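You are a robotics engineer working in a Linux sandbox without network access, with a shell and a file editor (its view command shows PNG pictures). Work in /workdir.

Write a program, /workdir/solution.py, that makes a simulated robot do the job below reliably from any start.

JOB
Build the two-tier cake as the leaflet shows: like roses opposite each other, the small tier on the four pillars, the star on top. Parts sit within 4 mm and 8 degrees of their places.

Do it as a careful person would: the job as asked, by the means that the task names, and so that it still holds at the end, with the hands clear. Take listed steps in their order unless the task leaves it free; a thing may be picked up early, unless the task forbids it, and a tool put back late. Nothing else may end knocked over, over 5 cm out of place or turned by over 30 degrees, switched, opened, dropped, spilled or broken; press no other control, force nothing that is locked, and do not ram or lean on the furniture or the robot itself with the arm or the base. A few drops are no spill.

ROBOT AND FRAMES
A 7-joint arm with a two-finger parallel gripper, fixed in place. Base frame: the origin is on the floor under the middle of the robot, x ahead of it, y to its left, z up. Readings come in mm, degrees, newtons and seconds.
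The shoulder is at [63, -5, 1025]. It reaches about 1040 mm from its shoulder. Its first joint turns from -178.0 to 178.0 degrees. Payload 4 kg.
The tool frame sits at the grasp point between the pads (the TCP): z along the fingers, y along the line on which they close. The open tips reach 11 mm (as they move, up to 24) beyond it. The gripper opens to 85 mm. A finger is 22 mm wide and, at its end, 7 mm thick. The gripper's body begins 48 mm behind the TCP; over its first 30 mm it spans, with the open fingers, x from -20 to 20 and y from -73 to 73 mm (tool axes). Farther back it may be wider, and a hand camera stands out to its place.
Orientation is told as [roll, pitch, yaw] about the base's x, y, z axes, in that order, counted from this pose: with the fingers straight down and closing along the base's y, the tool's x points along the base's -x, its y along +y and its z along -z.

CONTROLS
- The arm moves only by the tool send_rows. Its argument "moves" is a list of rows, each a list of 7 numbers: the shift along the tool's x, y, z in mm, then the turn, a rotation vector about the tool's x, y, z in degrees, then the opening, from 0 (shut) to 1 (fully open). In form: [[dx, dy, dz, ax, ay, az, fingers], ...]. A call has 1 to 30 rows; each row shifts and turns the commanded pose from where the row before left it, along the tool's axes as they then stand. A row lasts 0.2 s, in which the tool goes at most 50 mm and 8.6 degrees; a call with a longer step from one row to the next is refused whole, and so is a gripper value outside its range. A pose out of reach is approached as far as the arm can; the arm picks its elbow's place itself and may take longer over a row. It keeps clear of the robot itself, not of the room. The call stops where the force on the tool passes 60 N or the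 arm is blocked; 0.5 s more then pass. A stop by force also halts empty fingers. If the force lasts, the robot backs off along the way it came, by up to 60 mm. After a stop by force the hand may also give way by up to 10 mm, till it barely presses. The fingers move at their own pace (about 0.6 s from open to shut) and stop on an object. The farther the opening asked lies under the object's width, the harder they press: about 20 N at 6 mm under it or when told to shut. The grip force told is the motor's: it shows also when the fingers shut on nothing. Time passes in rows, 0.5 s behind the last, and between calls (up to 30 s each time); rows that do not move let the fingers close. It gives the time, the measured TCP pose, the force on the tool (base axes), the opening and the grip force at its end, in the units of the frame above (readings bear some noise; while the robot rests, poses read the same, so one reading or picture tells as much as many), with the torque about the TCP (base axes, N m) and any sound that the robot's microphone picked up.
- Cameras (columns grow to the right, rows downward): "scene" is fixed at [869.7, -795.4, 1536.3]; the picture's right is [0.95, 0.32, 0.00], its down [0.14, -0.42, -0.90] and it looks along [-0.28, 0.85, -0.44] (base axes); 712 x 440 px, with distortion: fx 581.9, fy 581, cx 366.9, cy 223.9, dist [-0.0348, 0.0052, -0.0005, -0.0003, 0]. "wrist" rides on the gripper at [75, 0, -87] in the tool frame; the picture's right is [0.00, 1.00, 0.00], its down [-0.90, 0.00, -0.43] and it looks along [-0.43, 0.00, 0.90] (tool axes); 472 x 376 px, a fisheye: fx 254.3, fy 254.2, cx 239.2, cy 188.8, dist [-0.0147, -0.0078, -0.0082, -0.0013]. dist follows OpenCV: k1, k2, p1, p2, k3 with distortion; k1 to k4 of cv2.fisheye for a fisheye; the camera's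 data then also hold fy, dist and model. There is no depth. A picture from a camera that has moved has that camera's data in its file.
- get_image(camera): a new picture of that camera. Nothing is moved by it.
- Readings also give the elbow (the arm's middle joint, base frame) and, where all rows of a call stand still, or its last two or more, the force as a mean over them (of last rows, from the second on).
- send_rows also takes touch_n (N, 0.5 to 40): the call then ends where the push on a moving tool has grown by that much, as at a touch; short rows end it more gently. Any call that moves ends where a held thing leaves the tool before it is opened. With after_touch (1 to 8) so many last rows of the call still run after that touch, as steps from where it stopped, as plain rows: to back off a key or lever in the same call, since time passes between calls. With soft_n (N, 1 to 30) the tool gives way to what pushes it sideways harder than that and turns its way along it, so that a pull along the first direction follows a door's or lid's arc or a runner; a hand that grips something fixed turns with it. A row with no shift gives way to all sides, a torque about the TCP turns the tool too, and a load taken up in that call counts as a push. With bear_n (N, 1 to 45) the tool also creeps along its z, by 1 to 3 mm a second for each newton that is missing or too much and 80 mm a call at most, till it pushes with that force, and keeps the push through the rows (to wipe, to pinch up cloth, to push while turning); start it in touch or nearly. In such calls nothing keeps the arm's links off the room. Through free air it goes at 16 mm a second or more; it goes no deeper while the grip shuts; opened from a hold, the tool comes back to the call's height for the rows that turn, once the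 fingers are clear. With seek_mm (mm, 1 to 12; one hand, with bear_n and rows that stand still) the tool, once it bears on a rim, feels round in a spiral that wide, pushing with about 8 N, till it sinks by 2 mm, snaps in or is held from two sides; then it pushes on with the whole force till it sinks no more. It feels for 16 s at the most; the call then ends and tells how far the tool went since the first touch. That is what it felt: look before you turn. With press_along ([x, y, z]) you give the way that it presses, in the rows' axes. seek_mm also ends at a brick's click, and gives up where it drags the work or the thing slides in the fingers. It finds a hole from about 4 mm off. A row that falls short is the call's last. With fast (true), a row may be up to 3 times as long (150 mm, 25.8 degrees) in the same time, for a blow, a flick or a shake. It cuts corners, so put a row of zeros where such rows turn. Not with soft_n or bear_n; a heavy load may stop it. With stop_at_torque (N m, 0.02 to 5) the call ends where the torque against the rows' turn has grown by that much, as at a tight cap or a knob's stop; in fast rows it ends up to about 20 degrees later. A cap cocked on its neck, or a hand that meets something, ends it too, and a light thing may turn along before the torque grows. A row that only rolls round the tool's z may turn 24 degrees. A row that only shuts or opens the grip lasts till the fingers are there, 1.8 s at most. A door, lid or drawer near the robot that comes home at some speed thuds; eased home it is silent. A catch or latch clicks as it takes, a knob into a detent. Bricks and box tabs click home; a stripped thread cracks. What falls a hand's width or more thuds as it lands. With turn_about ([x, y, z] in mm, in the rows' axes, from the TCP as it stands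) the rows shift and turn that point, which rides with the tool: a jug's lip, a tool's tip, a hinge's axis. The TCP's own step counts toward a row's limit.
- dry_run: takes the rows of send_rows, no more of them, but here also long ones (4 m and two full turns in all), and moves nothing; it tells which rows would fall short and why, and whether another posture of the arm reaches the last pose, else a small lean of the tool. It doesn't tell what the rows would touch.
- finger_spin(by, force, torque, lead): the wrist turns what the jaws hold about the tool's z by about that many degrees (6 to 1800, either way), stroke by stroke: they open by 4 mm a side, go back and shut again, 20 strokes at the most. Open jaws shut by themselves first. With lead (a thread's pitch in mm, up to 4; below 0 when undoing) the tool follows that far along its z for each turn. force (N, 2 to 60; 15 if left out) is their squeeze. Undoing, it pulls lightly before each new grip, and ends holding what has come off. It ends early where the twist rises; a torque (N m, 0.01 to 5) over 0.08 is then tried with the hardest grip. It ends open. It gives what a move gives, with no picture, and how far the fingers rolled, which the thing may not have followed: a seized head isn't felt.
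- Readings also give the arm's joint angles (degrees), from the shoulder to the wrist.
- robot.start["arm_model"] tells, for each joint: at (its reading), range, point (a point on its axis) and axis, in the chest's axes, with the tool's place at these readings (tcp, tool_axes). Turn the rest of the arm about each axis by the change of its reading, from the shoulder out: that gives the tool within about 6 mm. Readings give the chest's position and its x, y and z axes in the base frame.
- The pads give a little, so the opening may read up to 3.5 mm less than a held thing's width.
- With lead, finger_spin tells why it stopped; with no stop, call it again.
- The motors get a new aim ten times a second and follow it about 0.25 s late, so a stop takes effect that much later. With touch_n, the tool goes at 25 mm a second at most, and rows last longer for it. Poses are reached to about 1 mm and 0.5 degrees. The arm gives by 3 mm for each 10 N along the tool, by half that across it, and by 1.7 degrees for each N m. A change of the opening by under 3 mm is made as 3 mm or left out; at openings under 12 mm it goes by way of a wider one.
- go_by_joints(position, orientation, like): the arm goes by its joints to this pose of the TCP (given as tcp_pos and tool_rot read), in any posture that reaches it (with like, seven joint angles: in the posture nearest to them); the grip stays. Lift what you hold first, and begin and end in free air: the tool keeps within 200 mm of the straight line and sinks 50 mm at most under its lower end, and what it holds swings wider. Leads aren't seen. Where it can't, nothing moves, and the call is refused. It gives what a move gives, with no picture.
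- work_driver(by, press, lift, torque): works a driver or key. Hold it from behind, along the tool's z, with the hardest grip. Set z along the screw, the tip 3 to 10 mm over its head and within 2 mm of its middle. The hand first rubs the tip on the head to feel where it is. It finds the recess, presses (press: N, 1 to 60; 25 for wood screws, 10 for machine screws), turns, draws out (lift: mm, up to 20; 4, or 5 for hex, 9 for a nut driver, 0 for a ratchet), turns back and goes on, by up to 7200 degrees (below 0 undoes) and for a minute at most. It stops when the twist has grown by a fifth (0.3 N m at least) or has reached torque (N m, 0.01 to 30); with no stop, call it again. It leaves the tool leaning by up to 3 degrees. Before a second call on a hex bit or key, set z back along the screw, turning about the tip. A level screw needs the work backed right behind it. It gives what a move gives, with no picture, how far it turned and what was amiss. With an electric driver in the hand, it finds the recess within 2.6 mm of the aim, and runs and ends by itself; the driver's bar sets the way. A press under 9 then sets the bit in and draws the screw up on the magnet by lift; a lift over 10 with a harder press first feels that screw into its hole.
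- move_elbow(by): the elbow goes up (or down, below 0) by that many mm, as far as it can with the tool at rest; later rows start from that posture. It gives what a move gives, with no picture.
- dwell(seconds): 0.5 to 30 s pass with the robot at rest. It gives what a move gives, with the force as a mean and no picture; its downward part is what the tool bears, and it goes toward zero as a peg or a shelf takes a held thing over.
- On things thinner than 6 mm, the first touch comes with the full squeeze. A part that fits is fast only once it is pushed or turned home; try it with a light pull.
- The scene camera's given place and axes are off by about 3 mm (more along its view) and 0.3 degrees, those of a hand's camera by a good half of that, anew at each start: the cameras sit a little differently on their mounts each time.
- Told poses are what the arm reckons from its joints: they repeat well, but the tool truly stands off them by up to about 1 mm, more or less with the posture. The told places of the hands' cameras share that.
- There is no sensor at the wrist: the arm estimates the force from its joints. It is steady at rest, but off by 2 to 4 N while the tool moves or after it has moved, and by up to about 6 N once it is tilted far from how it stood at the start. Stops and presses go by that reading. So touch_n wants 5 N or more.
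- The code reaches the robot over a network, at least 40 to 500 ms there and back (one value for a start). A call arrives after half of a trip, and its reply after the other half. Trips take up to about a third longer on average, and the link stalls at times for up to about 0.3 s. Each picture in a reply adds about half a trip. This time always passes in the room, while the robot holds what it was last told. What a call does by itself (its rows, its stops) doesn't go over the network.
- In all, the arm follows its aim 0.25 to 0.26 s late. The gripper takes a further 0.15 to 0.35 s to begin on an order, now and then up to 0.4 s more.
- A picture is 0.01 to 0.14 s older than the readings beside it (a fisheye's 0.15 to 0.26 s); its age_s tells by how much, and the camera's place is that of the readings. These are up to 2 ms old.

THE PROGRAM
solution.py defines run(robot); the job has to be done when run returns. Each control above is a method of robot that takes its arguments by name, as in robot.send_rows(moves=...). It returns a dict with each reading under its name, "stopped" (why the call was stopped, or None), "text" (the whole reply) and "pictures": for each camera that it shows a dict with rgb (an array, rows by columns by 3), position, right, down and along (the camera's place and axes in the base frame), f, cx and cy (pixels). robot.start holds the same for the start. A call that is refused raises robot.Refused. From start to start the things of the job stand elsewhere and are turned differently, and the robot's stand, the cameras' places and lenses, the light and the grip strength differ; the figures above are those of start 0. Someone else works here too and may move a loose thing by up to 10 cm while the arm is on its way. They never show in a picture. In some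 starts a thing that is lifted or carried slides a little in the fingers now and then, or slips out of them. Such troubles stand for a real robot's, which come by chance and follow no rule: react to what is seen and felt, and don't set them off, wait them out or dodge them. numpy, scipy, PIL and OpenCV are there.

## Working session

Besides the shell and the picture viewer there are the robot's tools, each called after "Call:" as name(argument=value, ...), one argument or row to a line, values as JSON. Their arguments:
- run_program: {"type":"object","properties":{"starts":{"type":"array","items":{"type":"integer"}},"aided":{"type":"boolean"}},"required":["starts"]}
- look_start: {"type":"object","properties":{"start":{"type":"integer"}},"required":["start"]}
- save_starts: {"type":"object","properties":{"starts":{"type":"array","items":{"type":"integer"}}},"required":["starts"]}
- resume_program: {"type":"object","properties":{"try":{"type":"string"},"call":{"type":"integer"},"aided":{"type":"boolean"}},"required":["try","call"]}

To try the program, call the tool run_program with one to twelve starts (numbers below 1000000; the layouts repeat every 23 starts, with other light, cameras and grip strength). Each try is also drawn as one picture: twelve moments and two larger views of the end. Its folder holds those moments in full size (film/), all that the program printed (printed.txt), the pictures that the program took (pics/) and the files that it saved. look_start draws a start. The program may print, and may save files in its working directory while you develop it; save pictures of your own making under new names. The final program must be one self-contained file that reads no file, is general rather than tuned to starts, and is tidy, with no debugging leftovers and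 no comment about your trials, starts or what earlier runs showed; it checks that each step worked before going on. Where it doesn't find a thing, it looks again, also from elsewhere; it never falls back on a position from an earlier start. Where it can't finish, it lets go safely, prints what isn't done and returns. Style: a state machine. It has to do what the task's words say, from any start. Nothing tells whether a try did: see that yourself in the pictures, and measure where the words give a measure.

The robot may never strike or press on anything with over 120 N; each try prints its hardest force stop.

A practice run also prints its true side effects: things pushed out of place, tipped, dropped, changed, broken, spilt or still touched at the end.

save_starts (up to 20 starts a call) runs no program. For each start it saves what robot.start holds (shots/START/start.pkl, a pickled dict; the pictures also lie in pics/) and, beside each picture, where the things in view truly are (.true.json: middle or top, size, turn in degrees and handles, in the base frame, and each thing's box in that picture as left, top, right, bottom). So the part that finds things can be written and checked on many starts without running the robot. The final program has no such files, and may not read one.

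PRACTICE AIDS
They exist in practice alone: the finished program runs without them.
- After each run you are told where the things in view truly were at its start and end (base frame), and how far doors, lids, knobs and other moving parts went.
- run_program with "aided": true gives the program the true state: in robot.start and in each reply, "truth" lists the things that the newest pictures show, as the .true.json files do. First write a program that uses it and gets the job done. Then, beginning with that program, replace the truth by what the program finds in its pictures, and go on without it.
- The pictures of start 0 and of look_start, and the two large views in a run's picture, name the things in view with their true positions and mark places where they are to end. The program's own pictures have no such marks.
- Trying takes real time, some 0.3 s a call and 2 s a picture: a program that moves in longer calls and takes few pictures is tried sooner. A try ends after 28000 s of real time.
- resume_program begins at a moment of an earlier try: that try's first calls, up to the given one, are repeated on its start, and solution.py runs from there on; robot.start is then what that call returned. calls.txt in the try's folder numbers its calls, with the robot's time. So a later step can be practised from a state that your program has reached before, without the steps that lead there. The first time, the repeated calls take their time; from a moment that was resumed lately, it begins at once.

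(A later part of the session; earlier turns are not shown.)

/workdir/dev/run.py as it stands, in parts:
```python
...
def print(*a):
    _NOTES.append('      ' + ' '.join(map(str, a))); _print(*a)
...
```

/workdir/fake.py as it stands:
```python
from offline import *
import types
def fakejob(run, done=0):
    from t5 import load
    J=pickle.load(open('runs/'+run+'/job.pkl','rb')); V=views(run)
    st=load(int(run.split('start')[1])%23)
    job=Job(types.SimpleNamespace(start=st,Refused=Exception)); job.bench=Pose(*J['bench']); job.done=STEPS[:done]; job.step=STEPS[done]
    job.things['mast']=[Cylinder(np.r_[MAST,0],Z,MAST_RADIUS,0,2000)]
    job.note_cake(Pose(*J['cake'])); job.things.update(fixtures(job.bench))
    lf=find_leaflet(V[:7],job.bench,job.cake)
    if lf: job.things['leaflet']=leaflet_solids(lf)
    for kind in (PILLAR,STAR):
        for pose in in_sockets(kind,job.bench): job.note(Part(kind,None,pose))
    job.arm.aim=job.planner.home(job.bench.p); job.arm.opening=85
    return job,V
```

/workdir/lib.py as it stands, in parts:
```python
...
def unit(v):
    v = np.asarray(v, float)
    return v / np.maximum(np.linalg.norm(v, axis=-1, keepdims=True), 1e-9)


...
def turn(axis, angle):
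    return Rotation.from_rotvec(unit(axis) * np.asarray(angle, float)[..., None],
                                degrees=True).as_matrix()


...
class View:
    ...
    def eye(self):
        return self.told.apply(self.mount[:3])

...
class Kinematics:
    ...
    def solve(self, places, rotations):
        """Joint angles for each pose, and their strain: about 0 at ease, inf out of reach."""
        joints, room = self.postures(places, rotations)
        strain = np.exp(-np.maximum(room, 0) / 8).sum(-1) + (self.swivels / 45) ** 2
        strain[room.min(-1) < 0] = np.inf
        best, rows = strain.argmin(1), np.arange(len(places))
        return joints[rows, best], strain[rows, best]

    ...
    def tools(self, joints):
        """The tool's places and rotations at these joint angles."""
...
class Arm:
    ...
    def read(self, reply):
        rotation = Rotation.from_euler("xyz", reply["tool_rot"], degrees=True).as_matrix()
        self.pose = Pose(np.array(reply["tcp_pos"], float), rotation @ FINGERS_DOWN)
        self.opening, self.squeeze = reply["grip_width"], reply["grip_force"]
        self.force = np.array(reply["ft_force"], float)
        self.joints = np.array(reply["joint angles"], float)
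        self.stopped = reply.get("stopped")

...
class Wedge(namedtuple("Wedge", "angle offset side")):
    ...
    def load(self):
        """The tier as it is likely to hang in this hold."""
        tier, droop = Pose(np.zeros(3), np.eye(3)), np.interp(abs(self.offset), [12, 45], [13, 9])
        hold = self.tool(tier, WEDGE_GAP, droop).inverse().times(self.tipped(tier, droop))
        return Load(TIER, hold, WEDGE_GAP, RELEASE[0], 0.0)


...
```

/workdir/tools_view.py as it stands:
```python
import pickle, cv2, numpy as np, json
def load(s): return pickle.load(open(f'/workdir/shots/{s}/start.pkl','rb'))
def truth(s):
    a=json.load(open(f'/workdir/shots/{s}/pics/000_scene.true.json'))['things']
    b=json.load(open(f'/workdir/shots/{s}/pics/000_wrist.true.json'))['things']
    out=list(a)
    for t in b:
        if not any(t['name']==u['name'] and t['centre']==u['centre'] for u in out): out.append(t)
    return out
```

```bash
cd /workdir && sed -n 290,358p src/g_plan.py
```

```text
        joints = self.kinematics.solve(*stacked([start, goal]))[0]
        distance = length(goal.p - start.p)
        inward = -self.kinematics.outward((start.p + goal.p) / 2)
        for rise, pull, (early, late) in itertools.product(
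                (0, 50, 110, 180, 270), (0, 110, -110), ((0, 1), (0.25, 0.75), (0.5, 1), (0, 0.5))):
            count = int(8 + (distance + 2 * rise) / 12 + np.abs(joints[1] - joints[0]).max() / 4)
            t = np.linspace(0, 1, count)[:, None]
            top = max(start.p[2], goal.p[2]) + rise
            handles = [p + (top - p[2]) * Z * (rise > 0) + pull * inward for p in (start.p, goal.p)]
            places = ((1 - t) ** 3 * start.p + 3 * t * (1 - t) ** 2 * handles[0]
                      + 3 * t ** 2 * (1 - t) * handles[1] + t ** 3 * goal.p)
            share = np.clip((t - early) / (late - early), 0, 1)
            share = share ** 2 * (3 - 2 * share)
            if start.gap(goal)[1] < 25:
                whole = Rotation.from_matrix(start.R.T @ goal.R).as_rotvec()
                rotations = start.R @ Rotation.from_rotvec(share * whole).as_matrix()
            else:
                rotations = self.kinematics.tools(joints[0] + share * (joints[1] - joints[0]))[1]
            rotations[-1] = goal.R
            yield [Pose(p, R) for p, R in zip(places, rotations)]

    def route(self, start, goal, load):
        """A clear way from start (left out) to goal, or None."""
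        ends = self.gaps([start, goal], self.arm.opening, load)
        for path in self.ways(start, goal):
            places, rotations = stacked(path)
            joints, strain = self.kinematics.solve(places, rotations)
            entered = np.isfinite(strain).argmax()
            if (not np.isfinite(strain[entered:]).all()
                    or np.abs(np.diff(joints[entered:], axis=0)).max(initial=0) > 70):
                continue
            if (self.gaps(path, self.arm.opening, load) > wanted_gaps(places, ends)).all():
                return path[1:]
        return self.tight_route(start, goal, load)

    def tight_route(self, start, goal, load):
        """A way on which the arm swings by its joints, for places with little room; or None."""
        first, last = self.kinematics.solve(*stacked([start, goal]))[0]

        def curve(t, bends):
            return self.kinematics.tools(first + t * (last - first) + bends)

        path = self.bent_way(self.kinematics, curve, [0, -15, 0, 0, 0, 0, 0],
                             [6, 8, 3, 10, 10, 12, 25], self.arm.opening, load, 0.4)
        return path and path[:-1] + [goal]

    def bent_way(self, kinematics, curve, bend, spread, opening, load, leeway=0.0):
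        """A way among the places and rotations curve(t, bends), or None.

        The bends at three of its points are searched for, that widely about bend. The way may
        fall short of the wanted gaps by the share leeway."""
        def rated(bends, count):
            t = (1 - cos(np.linspace(0, 180, count)))[:, None] / 2
            shares = np.hstack([4 * t * (1 - t) ** 3, 6 * (t - t * t) ** 2, 4 * t ** 3 * (1 - t)])
            places, rotations = curve(t, shares @ bends)
            path = list(map(Pose, places, rotations))
            margins, gaps = kinematics.margins(places, rotations), self.gaps(path, opening, load)
            wanted = wanted_gaps(places, gaps[[0, -1]])
            cost = np.mean(np.logaddexp(0, [4 - margins, 2 + wanted - gaps]) ** 2, axis=1).sum()
            cost += length(np.diff(places, axis=0)).sum() / 150 + np.abs(bends[:, 3:]).sum() / 100
            clear = (margins.min() > min(margins[0] - 0.5, 0)
                     and (gaps > wanted - leeway * np.maximum(wanted, 0)).all())
            return cost, path[1:] if clear else None

        random, best = np.random.default_rng(0), [(np.inf, np.array([bend] * 3, float))]
        for index in range(14):
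            middle = np.mean([bends for _, bends in best], axis=0)
            trials = middle + 0.85 ** index * random.normal(0, spread, (24,) + middle.shape)
            best = sorted(best + [(rated(bends, 24)[0], bends) for bends in (middle, *trials)],
```

```bash
cd /workdir && sed -n 278,452p src/h_job.py
```

```text
            plan = min(plan, other, key=lambda plan: plan.cost)
        return plan

    def plan_push(self, cost):
        """A Push that makes the target, a rose on the counter, cheaper to take; or None."""
        kind, _, pose = self.parts[self.target]
        if kind is not ROSE or pose.p[2] > self.bench.p[2] + RACK_HEIGHT or self.layings > 3:
            return None
        push = self.planner.plan_push(self.target, pose)
        if push is None or self.plan_pick(pose.shifted(push.shift)).cost > cost - 1:
            return None
        return push

    def pick(self):
        """Makes sure that the part is still there, takes it and lifts it."""
        arm, part = self.arm, self.parts[self.target]
        cost, grasp, load, self.places = self.plan_pick(part.pose)
        self.planned_push = self.plan_push(cost) if cost > AWKWARD else None
        if self.planned_push is not None:
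            return State.PUSH
        if grasp is None:
            self.target = self.candidates()[-1]
            raise Trouble("the part can not be reached")
        note('cost', round(cost, 1), load.width, load.opening)
        arm.grip(load.opening)
        self.planner.travel(grasp.shifted(-APPROACH * grasp.axis))
        if not self.shows(part, arm.look()):
            raise Trouble("the part has moved")
        self.misses.append(load.opening)
        if not arm.feel(line(arm.aim, grasp, 5.0), 8):
            raise Trouble("the fingers met something")
        for asked in (max(load.width - 7, 0), 0):
            arm.grip(asked)
            if not max(asked + 1.5, 0.58 * load.width) < arm.opening < 1.42 * load.width:
                raise Trouble(f"the fingers shut to {arm.opening} mm")
        self.load, self.attempts = load.squared(), 0
        self.forget(self.target)
        arm.straight(arm.aim.shifted(lift(grasp, load)), step=8.0)
        self.check_load()
        self.misses.pop()
        return State.INSERT if self.places is None else State.LAY

    def push(self):
        """Pushes the target along the counter with the shut fingers."""
        arm, part, (behind, stroke, shift) = self.arm, self.parts[self.target], self.planned_push
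        arm.grip(0)
        self.planner.travel(behind.shifted(-APPROACH * behind.axis))
        if not self.shows(part, arm.look()):
            raise Trouble("the part has moved")
        if not arm.feel(line(arm.aim, behind, 5.0), 8):
            raise Trouble("the fingers met something")
        arm.feel(line(behind, behind.shifted(stroke), 4.0), 8)
        short = min(length(behind.p + stroke - arm.aim.p), length(shift))
        pushed = part.pose.shifted(shift - short * unit(shift))
        arm.straight(arm.aim.shifted(-5 * unit(stroke)))
        self.draw_back()
        self.forget(self.target)
        self.target, self.layings = self.note(part._replace(pose=pushed)), self.layings + 1
        return State.CHOOSE

    def shows(self, part, view):
        """Whether the view bears out the part's pose. A missing pillar or star is forgotten."""
        if part.kind is ROSE:
            return self.rose_shows(self.target, view)
        socket = part.pose.apply((part.kind.tip - SOCKET_DEPTH) * Z)
        _, score = fit_outline([view], part.kind.shape, part.pose, (2, 2, 0.5, 1.5, 1.5, 3),
                               floor=socket[2])
        note('there', round(score, 2), dark_spot(view, socket, HOLE_SIZE[part.kind]))
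        if score < CLEAR_OUTLINE and dark_spot(view, socket, HOLE_SIZE[part.kind]) is not None:
            self.lost_at = part.pose.p
            self.forget(self.target)
        return self.target in self.parts

    def check_load(self):
        if self.arm.opening < self.load.width / 2:
            raise Trouble("the part has left the fingers")

    def let_go(self):
        self.arm.grip(self.load.opening)
        self.load = None

    def draw_back(self):
        self.arm.straight(self.arm.aim.shifted(-APPROACH * self.arm.aim.axis), step=10.0)

    def lay(self):
        """Puts the part down where it can be taken up better."""
        arm, load = self.arm, self.load
        tools, costs = self.planner.lay_options(self.target, load, self.places)
        if np.isinf(costs.min()):
            raise Trouble("there is no place to put the part down")
        tool = tools[costs.argmin()]
        self.planner.travel(tool.shifted(0.7 * lift(tool, load)), load)
        self.check_load()
        arm.feel(line(arm.aim, tool, 5.0), 6)
        self.let_go()
        self.draw_back()
        self.target = self.note(Part(load.kind, self.step.colour, tool.times(load.hold)))
        self.layings += 1
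        return State.CHOOSE

    def insert_options(self, load):
        return self.planner.insert_options(load, self.hole(self.step), GUIDED[load.kind],
                                           self.cake.R[:, 0])

    def held_part(self, view, hole):
        """The pose of the part in the hand, over that hole."""
        kind, guess = self.load.kind, view.tool.times(self.load.hold)
        icing = (hole, TIER_RADIUS - 8) if kind is STAR else (self.cake.p, CAKE_RADIUS - 8)
        part = held_rose(view, guess) if kind is ROSE \
            else swung_to(guess, kind, view.eye, held_tip(view, kind, guess, hole, icing))
        if part is None:
            raise Trouble("the part's tip does not show")
        return part

    def insert_tool(self, hole):
        """The tool pose for the hole, best with icing behind the tip; another at each attempt."""
        tools, costs = self.insert_options(self.load)
        if np.isinf(costs.min()):
            raise Trouble("the hole can not be reached with this hold")
        sights = unit([(hole - tool.apply(self.arm.camera.p)) * [1, 1, 0] for tool in tools])
        outward = np.maximum(sights @ unit(hole - self.cake.p), 0) * (self.load.kind is PILLAR)
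        detours = np.abs(self.planner.detours(tools) - 0.3 * (self.attempts % 3))
        best = (costs + 0.5 * outward + detours / (1 if self.attempts else 3)).argmin()
        return tools[best], sights[best]

    def insert(self):
        """Guides the tip into its hole along the line of sight, lowers the part and lets go."""
        arm, kind, hole = self.arm, self.step.kind, self.hole(self.step)
        try:
            tool, sight = self.insert_tool(hole)
        finally:
            self.attempts += 1
        across = tool.times(self.load.hold).R[:, 0]
        hover = HOVER * Z + ((18 if kind is PILLAR else 11) - 6 * (self.attempts % 2)) * sight
        self.planner.travel(tool.shifted(hover), self.load)
        for _ in range(4):
            self.check_load()
            view = arm.look()
            hole = dark_spot(view, hole, HOLE_SIZE[kind], 5.0)
            if hole is None:
                self.relocate_cake()
                raise Trouble("the hole is not where it was")
            part = self.held_part(view, hole)
            note('tilt', angle_between(part.axis, -Z).round(1), 'hole', hole - self.hole(self.step))
            if angle_between(part.axis, -Z) < 130 / kind.tip:
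                break
            tool = upright(kind, hole, across).times(part.inverse()).times(view.tool)
            arm.straight(tool.shifted(hover), step=8.0, swing=3.0)
        else:
            raise Trouble("the part does not come upright")

        tip = part.apply(kind.tip * Z)
        mouth, sight = arm.aim.shifted(hole - tip), unit(tip - view.eye)
        path = line(arm.aim, mouth.shifted(-9 * sight), 5.0)
        path += line(path[-1], mouth.shifted(2.5 * sight), 2.5) + [mouth.shifted(2.5 * sight)]
        path += line(path[-1], mouth.shifted(-7 * Z), 2.0)
        path += line(path[-1], mouth.shifted(-GUIDED[kind] * Z), 4.0)
        arm.feel(path, 5)
        self.check_load()
        note('depth', round(mouth.p[2] - arm.pose.p[2], 1))
        if mouth.p[2] - arm.pose.p[2] < ENTERED:
            raise Trouble("the part does not go into its hole")
        if kind is ROSE:
            shown = stem_area(arm.look(), arm.aim.times(self.load.hold)) / stem_area(view, part)
            note('stem', round(shown, 2))
            if shown > 0.85:
                self.attempts = MOST_ATTEMPTS
                raise Trouble("the stem has missed its hole")
        self.let_go()
        return State.CHECK

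    def relocate_cake(self):
        """Looks whether the large tier still stands where it stood."""
        for view in self.look_round(self.cake.p, 330, 60, 2):
            cake = find_cake(view, self.cake.p[2], self.cake.yaw)
```

```bash
cd /workdir && cat dev/hooks.py dev/run.py mv.py t56.py ed.py; ls runs | tail -30
```

```text
# ===== development hooks =====
import pickle as _pk
np.set_printoptions(precision=1, suppress=True, linewidth=200)
_LOG = []
_STATE = {'call': 0, 'truth': None, 'tag': ''}
class _Spy:
    def __init__(s, robot): s._r = robot; s.start = robot.start; s.Refused = robot.Refused
    def __getattr__(s, name):
        f = getattr(s._r, name)
        def call(**k):
            _STATE['call'] += 1
            o = f(**k)
            if 'truth' in o: _STATE['truth'] = o['truth']
            if name == 'dry_run':
                if 'fall short' in o['text']: note('   dry:', o['text'][:260])
            elif name != 'get_image':
                _STATE['last'] = {a: b for a, b in o.items() if a not in ('pictures', 'truth')}
                _CALLS.append('%d %s n=%s %s t=%s p=%s r=%s F=%s T=%s w=%s g=%s j=%s %s %s' % (_STATE['call'], name, len(k.get('moves', [])), {a: b for a, b in k.items() if a != 'moves'}, o.get('time_s'), o.get('tcp_pos'), o.get('tool_rot'), o.get('ft_force'), o.get('ft_torque'), o.get('grip_width'), o.get('grip_force'), o.get('joint angles'), o.get('stopped'), [l for l in o['text'].split('\n') if l.split(':')[0] not in _STD]))
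                extra = [l for l in o['text'].split('\n') if l.split(':')[0] not in _STD and 'joints allow' not in l and 'mean force' not in l and 'stops so far' not in l and not l.startswith('stopped')]
                if o.get('stopped') or extra: print('   call', _STATE['call'], (o.get('stopped') or '')[:70], extra, o.get('ft_force'))
            return o
        return call
_CALLS = []
_STD = ('time_s', 'tcp_pos', 'tool_rot', 'ft_force', 'ft_torque', 'grip_width', 'grip_force', 'joint angles', 'elbow', 'chest position', 'chest axes')
_look = Arm.look
def _spy_look(self):
    v = _look(self)
    import inspect
    v.tag = _STATE['tag'] or '/'.join(f.function for f in inspect.stack()[1:4][::-1])
    v.n = len(_LOG)
    _LOG.append(dict(tag=v.tag, call=_STATE['call'], rgb=v.rgb.astype(np.uint8), told=tuple(v.told), tool=tuple(v.tool), opening=v.opening, focal=v.focal, centre=v.centre, lens=v.lens, mount=self.mount.copy(), truth=_STATE['truth'], last=_STATE.get('last'), hold=(lambda l: l and tuple(l.hold))(getattr(_STATE.get('job'),'load',None)), step=(lambda x: x and x.name)(getattr(_STATE.get('job'),'step',None))))
    return v
Arm.look = _spy_look
def _save():
    for i in range(0, len(_LOG), 60): _pk.dump(_LOG[i:i + 60], open('views%02d.pkl' % (i // 60), 'wb'))
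    open('moves.txt', 'w').write('\n'.join(_CALLS))
import time as _time, traceback as _tb
_SKIP = globals().get('_SKIP', ())
def _wrap(name):
    f = getattr(Job, name)
    def g(self):
        t = _time.process_time(); c = _STATE['call']; n = len(_LOG); r = None
        try:
            r = f(self); return r
        finally:
            l = self.load; x = ''
            if l is not None: x = 'hold %s ax %s w %s' % (l.hold.p, l.hold.axis.round(2).tolist(), self.arm.opening)
            if name in ('find',) and self.target in self.parts: p = self.parts[self.target].pose; x = '%s tilt %.0f' % (self.bench.local(p.p), angle_between(p.axis, -Z))
            _NOTES.append('%s/%s c%d v%d-%d cpu%.0f t%s %s' % (self.step.name if self.step else '', name, c, n, len(_LOG), _time.process_time() - t, (_STATE.get('last') or {}).get('time_s'), x))
    setattr(Job, name, g)
_NOTES = []
for _s in State:
    if hasattr(Job, _s.name.lower()): _wrap(_s.name.lower())
_print = print
def print(*a):
    _NOTES.append('      ' + ' '.join(map(str, a))); _print(*a)
def note(*a): _NOTES.append('      ' + ' '.join(map(str, a)))
def run(robot):
    job = Job(_Spy(robot)); _STATE['job'] = job
    for s in _SKIP: STEPS.remove([x for x in STEPS if x.name == s][0])
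    try: job.run()
    except Exception: print(_tb.format_exc()[-1500:])
    finally:
        _save(); open('notes.txt', 'w').write('\n'.join(_NOTES) + '\n')
        _pk.dump(dict(cake=job.cake and tuple(job.cake), bench=job.bench and tuple(job.bench), tier=job.tier and tuple(job.tier), mount=job.arm.mount), open('job.pkl', 'wb'))
import sys,re,glob
d=glob.glob('runs/%s*'%sys.argv[1])[0]; a,b=int(sys.argv[2]),int(sys.argv[3])
for l in open(d+'/moves.txt'):
    n=int(l.split()[0])
    if a<=n<=b:
        l=re.sub(r' j=\[[^\]]*\]','',l); l=re.sub(r"\['mean force.*",'',l).replace('send_rows ','').replace('{} ','').replace(', ',',')
        if len(sys.argv)<5: l=re.sub(r' T=\[[^\]]*\]','',l)
        print(l.strip()[:175])
from fake import *
import re
job,V=fakejob('053_start54',2); B=job.bench; K=job.arm.kinematics
c=np.array([221,397,895.])
seen=[]
for v in V[:78]:
    if v.sees(c+52*Z+ring(30,8)).all() and length(v.eye-c)<520:
        p=dark_spot(v,c+49*Z,STAR_HOLE,12.0)
        if p is not None:
            d=unit(p-v.eye); s=((c[:2]-v.eye[:2])@d[:2])/(d[:2]@d[:2]); q=v.eye+s*d
            print(v.n,v.last['time_s'],v.tag[-22:],'z',q[2].round(1),'miss',(q-c)[:2].round(1),'slope',angle_between(d,-Z).round())
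def chain(j):
    p,R=K.shoulder,np.eye(3); out=[]
    for axis,a,link in zip((Z,Y,-Z,Y,-Z,Y,-Z),j,(0,K.upper,0,K.fore,0,K.hand,0)):
        R=R@turn(axis,a); p=p+link*R[:,2]
        if link: out.append(p)
    return out
for l in open('runs/053_start54/moves.txt'):
    n=int(l.split()[0])
    if 222<=n<=243:
        j=eval(re.search(r' j=(\[.*?\])',l)[1]); e,w,t=chain(j)
        pts=e+np.linspace(0,1,30)[:,None]*(w-e)
        g={k:round(min(s.distance(pts).min() for s in S)) for k,S in job.things.items()}
        print(n,j,'elbow',e.round(),'wrist',w.round(),sorted(g.items(),key=lambda x:x[1])[:2],'leant' in l)
print(K.upper,K.fore,K.hand)
def sub(path, old, new):
    path = '/workdir/src/' + {'a':'a_head','b':'b_cam','c':'c_model','d':'d_arm','e':'e_see','f':'f_parts','g':'g_plan','h':'h_job'}[path] + '.py'
    s = open(path).read()
    assert s.count(old) == 1, (path, old, s.count(old))
    open(path, 'w').write(s.replace(old, new))
def between(path, start, end, new):
    path = '/workdir/src/' + {'a':'a_head','b':'b_cam','c':'c_model','d':'d_arm','e':'e_see','f':'f_parts','g':'g_plan','h':'h_job'}[path] + '.py'
    s = open(path).read()
    assert s.count(start) == 1, (start, s.count(start))
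    a = s.index(start); b = s.index(end, a + 1) if end else len(s)
    open(path, 'w').write(s[:a] + new + s[b:])
046_start8
047_start19
048_start19
049_start19
050_start19
051_start46
051_start49
051_start50
051_start52
051_start53
051_start58
051_start60
051_start61
051_start67
051_start68
052_start113
052_start67
052_start90
053_start47
053_start48
053_start51
053_start54
053_start55
053_start56
053_start57
053_start59
053_start62
053_start63
053_start64
053_start65
```

```bash
cd /workdir && cat fake.py && cat > t60.py <<'EOF'
from fake import *
import re,glob,sys
job,V=fakejob('053_start54',2); K=job.arm.kinematics
def chain(j):
    p,R=np.zeros(3),np.eye(3); out=[]
    for axis,a,link in zip((Z,Y,-Z,Y,-Z,Y,-Z),j,(0,K.upper,0,K.fore,0,K.hand,0)):
        R=R@turn(axis,a); p=p+link*R[:,2]
        if link: out.append(p)
    return out
def swivel(j):
    e,w,t=chain(j); along=unit(w); up=unit(Z-along*along[2])
    return np.degrees(np.arctan2(e@np.cross(along,up), e@up)), e[2], w[2]
if __name__=='__main__':
  for d in sorted(glob.glob('runs/05[1-3]*')):
    notes=open(d+'/notes.txt').read()
    tiers=[int(x) for x in re.findall(r'small tier/\w+ c(\d+)',notes)]
    star=[int(x) for x in re.findall(r'star/\w+ c(\d+)',notes)]
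    t0=min(tiers+[10**6]); t1=min(star+[10**6])
    rows=[]
    for l in open(d+'/moves.txt'):
        n=int(l.split()[0])
        if t0<=n<=t1: continue
        j=eval(re.search(r' j=(\[.*?\])',l)[1]); rows.append((n,*swivel(j),*j))
    r=np.array(rows)
    print(d[5:], 'n',len(r),'|sw| p50 %.0f p90 %.0f max %.0f'%tuple(np.percentile(np.abs(r[:,1]),[50,90,100])),'elbow zmin %.0f'%r[:,2].min(),'j2<-10: %d'%(r[:,5]<-10).sum(),'|j3|>90: %d'%(np.abs(r[:,6])>90).sum(),'j6<0: %d'%(r[:,9]<0).sum(), 'j4<0: %d'%(r[:,7]<0).sum())
EOF
python3 t60.py
```

```text
from offline import *
import types
def fakejob(run, done=0):
    from t5 import load
    J=pickle.load(open('runs/'+run+'/job.pkl','rb')); V=views(run)
    st=load(int(run.split('start')[1])%23)
    job=Job(types.SimpleNamespace(start=st,Refused=Exception)); job.bench=Pose(*J['bench']); job.done=STEPS[:done]; job.step=STEPS[done]
    job.things['mast']=[Cylinder(np.r_[MAST,0],Z,MAST_RADIUS,0,2000)]
    job.note_cake(Pose(*J['cake'])); job.things.update(fixtures(job.bench))
    lf=find_leaflet(V[:7],job.bench,job.cake)
    if lf: job.things['leaflet']=leaflet_solids(lf)
    for kind in (PILLAR,STAR):
        for pose in in_sockets(kind,job.bench): job.note(Part(kind,None,pose))
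    job.arm.aim=job.planner.home(job.bench.p); job.arm.opening=85
    return job,V
051_start46 n 258 |sw| p50 36 p90 48 max 81 elbow zmin 24 j2<-10: 0 |j3|>90: 0 j6<0: 0 j4<0: 0
051_start49 n 292 |sw| p50 22 p90 45 max 76 elbow zmin 60 j2<-10: 2 |j3|>90: 0 j6<0: 0 j4<0: 0
051_start50 n 251 |sw| p50 16 p90 28 max 54 elbow zmin 114 j2<-10: 0 |j3|>90: 0 j6<0: 0 j4<0: 0
051_start52 n 258 |sw| p50 15 p90 29 max 56 elbow zmin 127 j2<-10: 0 |j3|>90: 0 j6<0: 0 j4<0: 0
051_start53 n 271 |sw| p50 12 p90 34 max 50 elbow zmin 154 j2<-10: 18 |j3|>90: 23 j6<0: 0 j4<0: 0
051_start58 n 306 |sw| p50 25 p90 51 max 76 elbow zmin 38 j2<-10: 0 |j3|>90: 0 j6<0: 0 j4<0: 0
051_start60 n 322 |sw| p50 17 p90 46 max 62 elbow zmin 117 j2<-10: 0 |j3|>90: 0 j6<0: 0 j4<0: 0
051_start61 n 258 |sw| p50 19 p90 39 max 64 elbow zmin 116 j2<-10: 0 |j3|>90: 0 j6<0: 0 j4<0: 0
051_start67 n 195 |sw| p50 8 p90 33 max 53 elbow zmin 108 j2<-10: 0 |j3|>90: 0 j6<0: 0 j4<0: 0
051_start68 n 249 |sw| p50 10 p90 28 max 46 elbow zmin 91 j2<-10: 0 |j3|>90: 0 j6<0: 0 j4<0: 0
052_start113 n 285 |sw| p50 8 p90 20 max 48 elbow zmin 59 j2<-10: 0 |j3|>90: 0 j6<0: 0 j4<0: 0
052_start67 n 292 |sw| p50 31 p90 46 max 75 elbow zmin 62 j2<-10: 0 |j3|>90: 0 j6<0: 12 j4<0: 0
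052_start90 n 289 |sw| p50 32 p90 50 max 85 elbow zmin 17 j2<-10: 0 |j3|>90: 0 j6<0: 0 j4<0: 0
053_start47 n 249 |sw| p50 20 p90 30 max 55 elbow zmin 133 j2<-10: 0 |j3|>90: 0 j6<0: 0 j4<0: 0
053_start48 n 269 |sw| p50 19 p90 40 max 57 elbow zmin 167 j2<-10: 0 |j3|>90: 0 j6<0: 6 j4<0: 0
053_start51 n 222 |sw| p50 31 p90 59 max 77 elbow zmin 51 j2<-10: 2 |j3|>90: 0 j6<0: 0 j4<0: 0
053_start54 n 271 |sw| p50 40 p90 63 max 98 elbow zmin -16 j2<-10: 153 |j3|>90: 146 j6<0: 0 j4<0: 0
053_start55 n 250 |sw| p50 27 p90 50 max 77 elbow zmin 54 j2<-10: 0 |j3|>90: 2 j6<0: 0 j4<0: 0
053_start56 n 329 |sw| p50 8 p90 19 max 53 elbow zmin 143 j2<-10: 2 |j3|>90: 0 j6<0: 0 j4<0: 0
053_start57 n 239 |sw| p50 14 p90 35 max 59 elbow zmin 137 j2<-10: 4 |j3|>90: 0 j6<0: 0 j4<0: 0
053_start59 n 246 |sw| p50 12 p90 39 max 68 elbow zmin 174 j2<-10: 5 |j3|>90: 6 j6<0: 0 j4<0: 0
053_start62 n 240 |sw| p50 19 p90 30 max 54 elbow zmin 69 j2<-10: 0 |j3|>90: 0 j6<0: 0 j4<0: 0
053_start63 n 275 |sw| p50 10 p90 21 max 40 elbow zmin 158 j2<-10: 0 |j3|>90: 3 j6<0: 0 j4<0: 0
053_start64 n 248 |sw| p50 25 p90 41 max 56 elbow zmin 165 j2<-10: 0 |j3|>90: 0 j6<0: 0 j4<0: 0
053_start65 n 251 |sw| p50 22 p90 58 max 66 elbow zmin 110 j2<-10: 0 |j3|>90: 0 j6<0: 0 j4<0: 0
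```

```bash
cd /workdir && cat > t61.py <<'EOF'
from t60 import *
d=glob.glob('runs/%s*'%sys.argv[1])[0]; a,b=int(sys.argv[2]),int(sys.argv[3]); last=None
for l in open(d+'/moves.txt'):
    n=int(l.split()[0])
    if a<=n<=b:
        j=np.array(eval(re.search(r' j=(\[.*?\])',l)[1]))
        if last is None or np.abs(j-last).max()>12:
            p,R=K.tools(j); mj,st=K.solve(p[None],R[None])
            print(n,l.split()[1][:6],j.round().astype(int),'sw %.0f ez %.0f wz %.0f'%swivel(j),'| model',mj[0].round().astype(int),'sw %.0f'%swivel(mj[0])[0],'%.1f'%st[0])
            last=j
EOF
python3 t61.py 053_start54 0 260; python3 - <<'EOF'
import pickle
from t5 import load
print(load(8)['arm_model']['range'])
EOF
```

```text
2 send_r [-56  12 -61  70  14  89 -11] sw 18 ez 411 wz 486 | model [-10   7   0  70   0  88   1] sw 0 0.1
6 send_r [-62  -7 -84 108 -11  58  14] sw -10 ez 418 wz 324 | model [ 29   0   0 108  -1  57   3] sw 0 0.0
10 send_r [-66 -10 -87 103 -14  63 -65] sw -15 ez 415 wz 348 | model [ 32   0   0 103   0  62 -80] sw -0 0.0
14 send_r [ -81   -3 -104  103   -6   62   91] sw -4 ez 420 wz 346 | model [ 26   1   0 103  -2  61  87] sw 0 0.0
18 send_r [ -77  -13 -138  104   28   68  -51] sw -11 ez 410 wz 284 | model [ 69  11   0 104  36  74 -59] sw -0 0.1
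22 send_r [-153  -14 -132  104  -43   85   74] sw -14 ez 408 wz 285 | model [-11  11   0 104 -35  78  65] sw 0 0.0
26 send_r [-150  -12 -126   98  -24   72   80] sw -13 ez 411 wz 333 | model [-14   8   0  98 -14  68  68] sw -0 0.0
30 send_r [-172  -34 -122   73  -42   85   76] sw -35 ez 349 wz 336 | model [-23  25   0  73 -12  74  55] sw -0 0.0
34 send_r [-166  -47 -126   48  -50   86   53] sw -42 ez 288 wz 328 | model [ -5  40   0  49 -10  76  36] sw -0 0.0
38 send_r [-146  -37 -125   63  -36   90   63] sw -36 ez 337 wz 352 | model [ 8 29  0 63 -5 83 43] sw 0 0.0
43 send_r [-132  -29 -116   84  -17   82   66] sw -33 ez 369 wz 334 | model [ 8 18  0 84  8 80 41] sw 0 0.0
47 send_r [-140    0 -117  118  -27   48  109] sw 0 ez 421 wz 273 | model [-23   0   0 118 -28  49 110] sw -0 0.1
51 send_r [-170  -35 -122   82  -44  100   99] sw -35 ez 344 wz 285 | model [-24  25   0  82 -21  86  77] sw -0 0.0
56 send_r [-150  -52  -93   94  -62  103  -29] sw -63 ez 256 wz 229 | model [-14  25   0  95 -21  67 -67] sw -0 0.0
64 send_r [-123  -44 -106   80  -58   99  -51] sw -50 ez 302 wz 282 | model [ 20  27   0  80 -21  76 -79] sw 0 0.0
76 send_r [-120  -53 -106   66  -30   86   -7] sw -58 ez 255 wz 272 | model [ 31  37   0  65  21  84 -42] sw 0 0.0
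80 send_r [-104  -50  -87   96  -51   66  -51] sw -64 ez 273 wz 264 | model [  28   19    0   96   21   50 -112] sw -0 0.0
84 send_r [-147  -52 -112   52  -51  105  -35] sw -55 ez 260 wz 306 | model [ 10  40   0  53  -6  92 -59] sw -0 0.1
89 send_r [-139  -52 -116   71  -46   82    9] sw -50 ez 257 wz 217 | model [ 12  39   0  71   0  69 -22] sw -0 0.0
97 send_r [-136  -60 -107   64  -56   89  -52] sw -61 ez 210 wz 206 | model [ 17  44   0  64   0  72 -84] sw 0 0.0
103 send_r [-122  -62 -102   48  -36   98  -36] sw -69 ez 200 wz 257 | model [ 37  47   0  48  23  95 -66] sw -0 0.1
107 send_r [-105  -51  -90   89  -52   68  -58] sw -65 ez 264 wz 268 | model [  32   23    0   89   20   53 -113] sw -0 0.0
111 send_r [-140  -56 -108   49  -48   99  -42] sw -61 ez 238 wz 294 | model [ 18  43   0  49   5  89 -68] sw -0 0.1
116 send_r [-138  -59 -110   62  -55   92  -53] sw -59 ez 218 wz 217 | model [ 16  44   0  62  -2  75 -83] sw 0 0.0
130 send_r [-121  -61 -103   48  -35   98  -36] sw -68 ez 203 wz 258 | model [ 37  47   0  48  23  94 -67] sw 0 0.1
134 send_r [-105  -50  -91   89  -51   67  -58] sw -63 ez 268 wz 267 | model [  32   23    0   89   20   53 -113] sw -0 0.0
138 send_r [-140  -55 -109   49  -48   99  -42] sw -60 ez 240 wz 293 | model [ 18  43   0  49   4  89 -68] sw 0 0.1
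146 send_r [-139  -62 -112   64  -57   87  -52] sw -58 ez 199 wz 171 | model [ 15  47   0  64  -3  69 -82] sw -0 0.0
157 send_r [-122  -61 -104   48  -34   97  -36] sw -67 ez 203 wz 256 | model [ 37  47   0  48  23  94 -66] sw 0 0.1
161 send_r [-105  -50  -91   89  -50   67  -58] sw -63 ez 269 wz 267 | model [  32   23    0   89   20   53 -114] sw -0 0.0
165 send_r [-140  -55 -109   49  -47   99  -42] sw -59 ez 241 wz 294 | model [ 18  43   0  49   5  89 -68] sw -0 0.1
170 send_r [-175  -71 -132   47  -84  117  139] sw -45 ez 137 wz 62 | model [-10  65   0  47 -46  99 130] sw 0 0.2
178 send_r [ -76  -41 -112   92   -1   72   89] sw -43 ez 319 wz 236 | model [65 26  0 92 33 82 55] sw -0 0.0
193 send_r [-153  -53 -118   48  -47   90   66] sw -52 ez 253 wz 291 | model [ 7 44  0 48  1 81 45] sw 0 0.0
197 send_r [-165  -46 -137   52  -40   85  171] sw -33 ez 291 wz 296 | model [-10  43 -20  52   6  78 148] sw 15 0.2
201 send_r [-154  -54 -110   52  -57   92  -11] sw -59 ez 244 wz 290 | model [  3  42   0  52  -3  78 -35] sw 0 0.0
206 send_r [-154  -64 -109   45  -58   95  -30] sw -64 ez 186 wz 218 | model [  6  52   0  45   1  82 -54] sw -0 0.0
214 send_r [-155  -55 -130   57  -39   82  128] sw -41 ez 244 wz 203 | model [  6  48   0  57   0  75 107] sw 0 0.0
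220 send_r [-158  -53 -124   44  -45   97   83] sw -47 ez 256 wz 294 | model [ 5 46  0 45 -4 89 65] sw -0 0.1
224 send_r [-150  -33 -122   87  -43   62  126] sw -32 ez 354 wz 278 | model [-5 23  0 87 -7 51 98] sw -0 0.0
228 send_r [-158  -54 -111   49  -58  105  -10] sw -57 ez 250 wz 305 | model [  0  42   0  49  -9  90 -32] sw 0 0.1
233 send_r [-116  -91  -82   65  -37   73  -71] sw -98 ez -5 wz 34 | model [  37   60    0   65   59   84 -126] sw -0 0.0
241 send_r [-137  -38 -107   93  -57   98  -44] sw -44 ez 330 wz 261 | model [  0  22   0  93 -29  73 -70] sw 0 0.0
253 send_r [-168  -51 -120   47  -32   95   42] sw -49 ez 267 wz 313 | model [-8 43  0 47 12 91 20] sw 0 0.1
257 send_r [-165  -29 -117  100  -58   56  100] sw -31 ez 367 wz 249 | model [-28  18   0 100 -23  38  72] sw 0 0.1
[[-175.0, 175.0], [-126.0, 126.0], [-175.0, 175.0], [2.0, 145.0], [-175.0, 175.0], [-117.0, 117.0], [-175.0, 175.0]]
```

```bash
cd /workdir && cat t5.py offline.py; grep -n "small tier/" -A3 runs/053_start51/notes.txt | head -120
```

```text
from offline import *
from tools_view import truth, load
import time,sys
class Fake:
    def __init__(s,st): s.start=st
def world(s):
    T=truth(s); st=[t for t in T if 'star' in t['name']][0]; B=level_pose(*st['centre'][:2],850,-45)
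    arm=Arm(Fake(load(s))); P=Planner(arm); arm.aim=P.home()
    P.things['mast']=[Cylinder(np.r_[MAST,0],Z,MAST_RADIUS,0,2000)]; P.things.update(fixtures(B)); L=[t for t in T if 'large' in t['name']]
    cake=nearest_quarter(level_pose(*L[0]['centre'][:2],932,L[0]['yaw']),-45)
    P.things['cake']=cake_solids(cake); P.things['leaflet']=leaflet_solids(leaflet_frame(B,-280,max(215,B.local(cake.p)[1]+140),0))
    tier=Pose(B.apply([-541,0,45]),B.R); P.things['tier']=TIER.solids(tier)
    for i,(x,y) in enumerate(RACK_PILLAR_SOCKETS): P.things['p%d'%i]=PILLAR.solids(upright(PILLAR,B.apply([x,y,5])))
    P.things['star']=STAR.solids(upright(STAR,B.apply([0,0,5]),B.R[:,0]))
    R=[]
    for t in T:
        if 'rose' in t['name']:
            ax=heading(t['yaw']+90)*sin(t['tilt'])-Z*cos(t['tilt']); c=np.array(t['centre'])
            if 60<t['tilt']<80: c[2]+=2
            R.append((t['name'][0],Pose(c-15.5*ax,axes(ax,Z+.01*X)))); P.things['r%d'%(len(R)-1)]=ROSE.solids(R[-1][1])
    if s==7: R.append(('p',Pose(B.apply([120,31+4,13]),axes(heading(113.),Z)))); P.things['r3']=ROSE.solids(R[-1][1])
    return P,B,cake,tier,R
if __name__=='__main__':
  sl=lambda l:np.degrees(np.arctan2(l.hold.R[0,2],l.hold.R[2,2])).round()
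  for s in map(int,sys.argv[1:]) if len(sys.argv)>1 else range(23):
    P,B,cake,tier,R=world(s); t0=time.time(); out=[]
    for i,(c,r) in enumerate(R):
        n='r%d'%i; hole=cake.apply(CAKE_HOLES[0 if c=='y' else 1])
        pl=P.plan_pick(n,r,TO_INSERT[ROSE],lambda l:P.insert_options(l,hole,20,X)[1].min())
        if pl is not None and pl[0]<3.5: out.append('%s direct %d %.1f'%(c,sl(pl[2]),pl[0])); continue
        places=P.resting_places(n,ROSE,B)
        pl=P.plan_pick(n,r,TO_LAY[ROSE],lambda l:P.lay_options(n,l,places[:12]+places[12::8])[1].min())
        if pl is None: out.append(c+' NONE %s'%B.local(r.p)); continue
        t,co=P.lay_options(n,pl[2].squared(),places); k=co.argmin(); q=places[k//2][1]
        out.append('%s lay %d/%d d%d w%d %.1f>(%d,%d,a%d %.1f)'%(c,angle_between(pl[2].hold.axis,Z),np.degrees(np.arcsin(pl[2].hold.axis[1])).round(),pl[2].hold.apply([0,0,28*(pl[2].width==5)])[2],pl[2].width,pl[0],*B.local(q.p)[:2],wrap(bearing(q.axis)+45),places[k//2][0]))
    print('%2d'%s,' | '.join(out),'t%.0f'%(time.time()-t0),flush=True)
def tier_world(s):
    P,B,cake,tier,R=world(s)
    for k in list(P.things):
        if k[0] in 'rp' and k!='rack': del P.things[k]
    P.things['small tier']=P.things.pop('tier')
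    for i,h in enumerate(cake.apply(CAKE_HOLES)):
        k=ROSE if i<4 else PILLAR
        P.things['s%d'%i]=k.solids(upright(k,h-SEATED[k]*Z))
    return P,B,cake,tier
import pickle, glob, json, numpy as np, cv2
import lib
from lib import *
np.set_printoptions(precision=1, suppress=True, linewidth=200)
def views(run, mount=None):
    if not run.startswith('runs'): run=(glob.glob('/workdir/runs/%s_*'%run)+glob.glob('/workdir/runs/%s'%run))[0]
    L=sum([pickle.load(open(f,'rb')) for f in sorted(glob.glob(run+'/views*.pkl'))],[]); out=[]
    for n,d in enumerate(L):
        v=View.__new__(View); v.rgb=d['rgb'].astype(np.float32); v.told=Pose(*d['told']); v.tool=Pose(*d['tool']); v.opening=d['opening']
        v.focal,v.centre,v.lens=d['focal'],d['centre'],d['lens']; v.mount=d['mount'] if mount is None else mount; v.tag=d['tag']; v.tints={}; v.n=n; v.call=d['call']; v.last=d['last']; v.hold=d.get('hold') and Pose(*d['hold']); v.step=d.get('step')
        t=d['truth']; v.truth=t['things'] if isinstance(t,dict) else t
        out.append(v)
    return out
def bgr(v): return np.ascontiguousarray(v.rgb.astype(np.uint8)[...,::-1])
def sheet(ims,out='/workdir/v/a.png',cols=4,scale=1.0,labels=None):
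    ims=[cv2.resize(i,None,fx=scale,fy=scale,interpolation=cv2.INTER_CUBIC if scale>1 else cv2.INTER_AREA) for i in ims]
    ims=[i if i.ndim==3 else cv2.cvtColor(i,cv2.COLOR_GRAY2BGR) for i in ims]
    if labels:
        for i,l in zip(ims,labels): cv2.putText(i,str(l),(3,13),0,.45,(0,0,0),3); cv2.putText(i,str(l),(3,13),0,.45,(0,255,0),1)
    h=max(i.shape[0] for i in ims); w=max(i.shape[1] for i in ims)
    ims=[cv2.copyMakeBorder(i,0,h-i.shape[0],0,w-i.shape[1],0) for i in ims]
    while len(ims)%cols: ims.append(np.zeros_like(ims[0]))
    cv2.imwrite(out,np.vstack([np.hstack(ims[i:i+cols]) for i in range(0,len(ims),cols)]))
def crop(v,pt,r=40,im=None):
    c=v.project(np.array(pt,float)) if len(pt)==3 else pt
    return cv2.getRectSubPix(bgr(v) if im is None else im,(2*r+1,2*r+1),(round(float(c[0])),round(float(c[1]))))
def picview(path, mount, opening):
    """A view from a saved picture and its json."""
    d=json.load(open(path[:-4]+'.json')); d['rgb']=cv2.imread(path)[...,::-1]
    v=View(d,None,opening,np.array(mount,float))
    cam=Pose(np.array([75.,0,-87]),np.column_stack([[0,1,0],unit([-.9,0,-.43]),unit([-.43,0,.9])]))
    V0=views('012')[0]; cam=V0.tool.inverse().times(V0.told)
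    v.tool=v.told.times(cam.inverse()); return v
def draw(v,pts,s=3,col=(0,255,0),im=None):
    im=cv2.resize(bgr(v),None,fx=s,fy=s,interpolation=cv2.INTER_CUBIC) if im is None else im
    for p in (v.project(pts)+.5)*s-.5: cv2.circle(im,(int(round(p[0])),int(round(p[1]))),1,col,-1)
    return im
105:small tier/choose c342 v66-66 cpu0 t496.8 
106-      Wedge(angle=np.float64(222.0), offset=-36, side=1) True -39
107:small tier/reach_tier c342 v66-69 cpu15 t560.5 
108-      side [ 0.4  0.2 -0.7] 0.56
109-      closed 13.0 9.2 5.5
110-      closed 14.5 9.7 6.5
--
112:small tier/lift_tier c369 v69-70 cpu1 t587.6 hold [ 35.6 -13.   71. ] ax [0.08, 0.98, 0.15] w 12.8
113-      small tier: the fingers press the plate with 6.2 N
114:small tier/recover c390 v70-70 cpu3 t638.2 
115:small tier/choose c410 v70-70 cpu0 t638.2 
116-      Wedge(angle=np.float64(225.0), offset=-27, side=1) True -39
117:small tier/reach_tier c410 v70-73 cpu16 t700.6 
118-      side [-0.3 -0.  -0.6] 0.56
119-      closed 13.0 8.8 5.1
120-      closed 14.5 9.2 6.1
--
122:small tier/lift_tier c437 v73-74 cpu1 t727.4 hold [ 26.7 -14.   74.5] ax [0.06, 0.98, 0.18] w 13.6
123-      small tier: the fingers press the plate with 6.2 N
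124:small tier/recover c458 v74-74 cpu2 t777.6 
125:small tier/choose c478 v74-74 cpu0 t777.6 
126-      Wedge(angle=np.float64(225.0), offset=-27, side=1) True -39
127:small tier/reach_tier c478 v74-77 cpu14 t838.7 
128-      side [ 0.2 -0.2 -0.9] 0.55
129-      closed 13.0 7.9 1.1
130-      closed 14.5 7.9 3.7
--
132:small tier/lift_tier c505 v77-78 cpu1 t876.3 hold [ 26.7 -14.   74.5] ax [0.06, 0.98, 0.18] w 13.2
133-      small tier: the fingers press the plate with 0.4 N
134:small tier/recover c526 v78-78 cpu2 t926.0 
135:small tier/choose c546 v78-78 cpu0 t926.0 
136-      Wedge(angle=np.float64(225.0), offset=-27, side=1) True -39
137:small tier/reach_tier c546 v78-81 cpu9 t981.9 
138-      side [ 0.2 -0.2 -0.9] 0.55
139-         call 576 stopped in row 8: the force on the tool changed by as much as was aske [] [0.6, -1.5, -1.9]
140-         call 577 stopped in row 3: the force on the tool changed by as much as was aske [] [2.4, -0.2, -4.8]
--
154:small tier/lift_tier c573 v81-82 cpu1 t1058.2 hold [ 26.7 -14.   74.5] ax [0.06, 0.98, 0.18] w 14.1
155-      small tier: the fingers press the plate with 8.4 N
156-         call 605 stopped in row 12: the arm was blocked (hand on something outside); th [] [-1.7, -1.0, -9.9]
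157:small tier/recover c600 v82-82 cpu2 t1118.8 
158:small tier/choose c620 v82-82 cpu0 t1118.8 
159-      Wedge(angle=np.float64(225.0), offset=-36, side=1) True -39
160:small tier/reach_tier c620 v82-85 cpu10 t1174.7 
161-      side [-0.1 -0.1 -1. ] 0.57
162-         call 650 stopped in row 7: the force on the tool changed by as much as was aske [] [-2.1, -1.7, -1.4]
163-         call 651 stopped in row 3: the force on the tool changed by as much as was aske [] [-0.4, 0.2, -0.6]
--
177:small tier/lift_tier c647 v85-86 cpu1 t1253.3 hold [ 35.6 -13.   71. ] ax [0.08, 0.98, 0.15] w 20.5
178-      small tier: the fingers press the plate with 18.2 N
179-         call 677 stopped in row 12: the arm was blocked (hand on something outside); th [] [0.3, -3.9, -11.6]
180-         call 680 stopped in row 12: the arm was blocked (hand on something outside); th [] [-1.9, -1.6, -11.7]
181:small tier/recover c675 v86-86 cpu2 t1323.6 
182:small tier/choose c695 v86-86 cpu0 t1323.6 
183-      Wedge(angle=np.float64(225.0), offset=-36, side=1) True -39
184:small tier/reach_tier c695 v86-89 cpu9 t1378.6 
185-      side [-0.7 -0.4 -0.6] 0.56
186-         call 725 stopped in row 4: the force on the tool changed by as much as was aske [] [-1.3, -0.8, -1.6]
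187-         call 726 stopped in row 3: the force on the tool changed by as much as was aske [] [-1.6, -1.5, -0.9]
--
192:small tier/lift_tier c722 v89-90 cpu0 t1388.5 
193-      small tier: the fingers met something
194:small tier/recover c730 v90-90 cpu3 t1423.9 
195:small tier/choose c740 v90-90 cpu0 t1423.9 
196-      Wedge(angle=np.float64(225.0), offset=-36, side=1) True -39
197:small tier/reach_tier c740 v90-93 cpu10 t1479.8 
198-      side [ 0.4  0.  -0.9] 0.56
199-         call 770 stopped in row 4: the force on the tool changed by as much as was aske [] [-0.3, -1.2, -1.9]
200-         call 771 stopped in row 3: the force on the tool changed by as much as was aske [] [-0.4, -1.3, -0.7]
--
205:small tier/lift_tier c767 v93-94 cpu1 t1489.6 
206-      small tier: the fingers met something
207:small tier/recover c775 v94-94 cpu3 t1525.3 
208:small tier/choose c785 v94-94 cpu0 t1525.3 
209-      Wedge(angle=np.float64(225.0), offset=-36, side=1) True -39
210:small tier/reach_tier c785 v94-97 cpu13 t1584.0 
211-      side [-0.8 -0.  -0.6] 0.55
212-         call 815 stopped in row 4: the force on the tool changed by as much as was aske [] [-2.4, -1.7, -1.2]
213-         call 816 stopped in row 3: the force on the tool changed by as much as was aske [] [-3.2, -1.6, -1.4]
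--
218:small tier/lift_tier c812 v97-98 cpu1 t1593.8 
219-      small tier: the fingers met something
220:small tier/recover c820 v98-98 cpu2 t1629.1 
221:small tier/choose c830 v98-98 cpu0 t1629.1 
222-      Wedge(angle=np.float64(225.0), offset=-36, side=1) True -39
223:small tier/reach_tier c830 v98-101 cpu14 t1689.8 
224-      side [-0.3  0.3 -0.5] 0.55
225-         call 860 stopped in row 4: the force on the tool changed by as much as was aske [] [-1.8, -2.8, -0.6]
226-         call 861 stopped in row 3: the force on the tool changed by as much as was aske [] [-1.1, -1.2, -4.3]
--
231:small tier/lift_tier c857 v101-102 cpu1 t1699.7 
232-      small tier: the fingers met something
233:small tier/recover c865 v102-102 cpu2 t1735.0 
234:small tier/choose c875 v102-102 cpu0 t1735.0 
235-      Wedge(angle=np.float64(225.0), offset=-36, side=1) True -39
236:small tier/reach_tier c875 v102-105 cpu12 t1793.7 
237-      side [-0.9  0.  -0.5] 0.55
238-         call 905 stopped in row 4: the force on the tool changed by as much as was aske [] [-2.3, -2.3, -0.4]
239-         call 906 stopped in row 3: the force on the tool changed by as much as was aske [] [0.3, -1.5, -2.7]
--
244:small tier/lift_tier c902 v105-106 cpu1 t1803.7 
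245-      small tier: the fingers met something
246:small tier/recover c910 v106-106 cpu2 t1839.1 
247:small tier/choose c920 v106-106 cpu0 t1839.1 
248-      Wedge(angle=np.float64(225.0), offset=-36, side=1) True -39
249:small tier/reach_tier c920 v106-109 cpu11 t1896.8 
250-      side [-0.6  0.1 -0.5] 0.55
251-         call 950 stopped in row 3: the force on the tool changed by as much as was aske [] [-1.3, -0.5, -0.2]
252-         call 951 stopped in row 3: the force on the tool changed by as much as was aske [] [-0.8, -1.3, -1.3]
--
257:small tier/lift_tier c947 v109-110 cpu0 t1905.7 
258-      small tier: the fingers met something
259:small tier/recover c955 v110-110 cpu3 t1941.0 
260:small tier/choose c965 v110-110 cpu0 t1941.0 
261-      Not done: small tier, star
262:small tier/finish c965 v110-110 cpu0 t1942.7 
```

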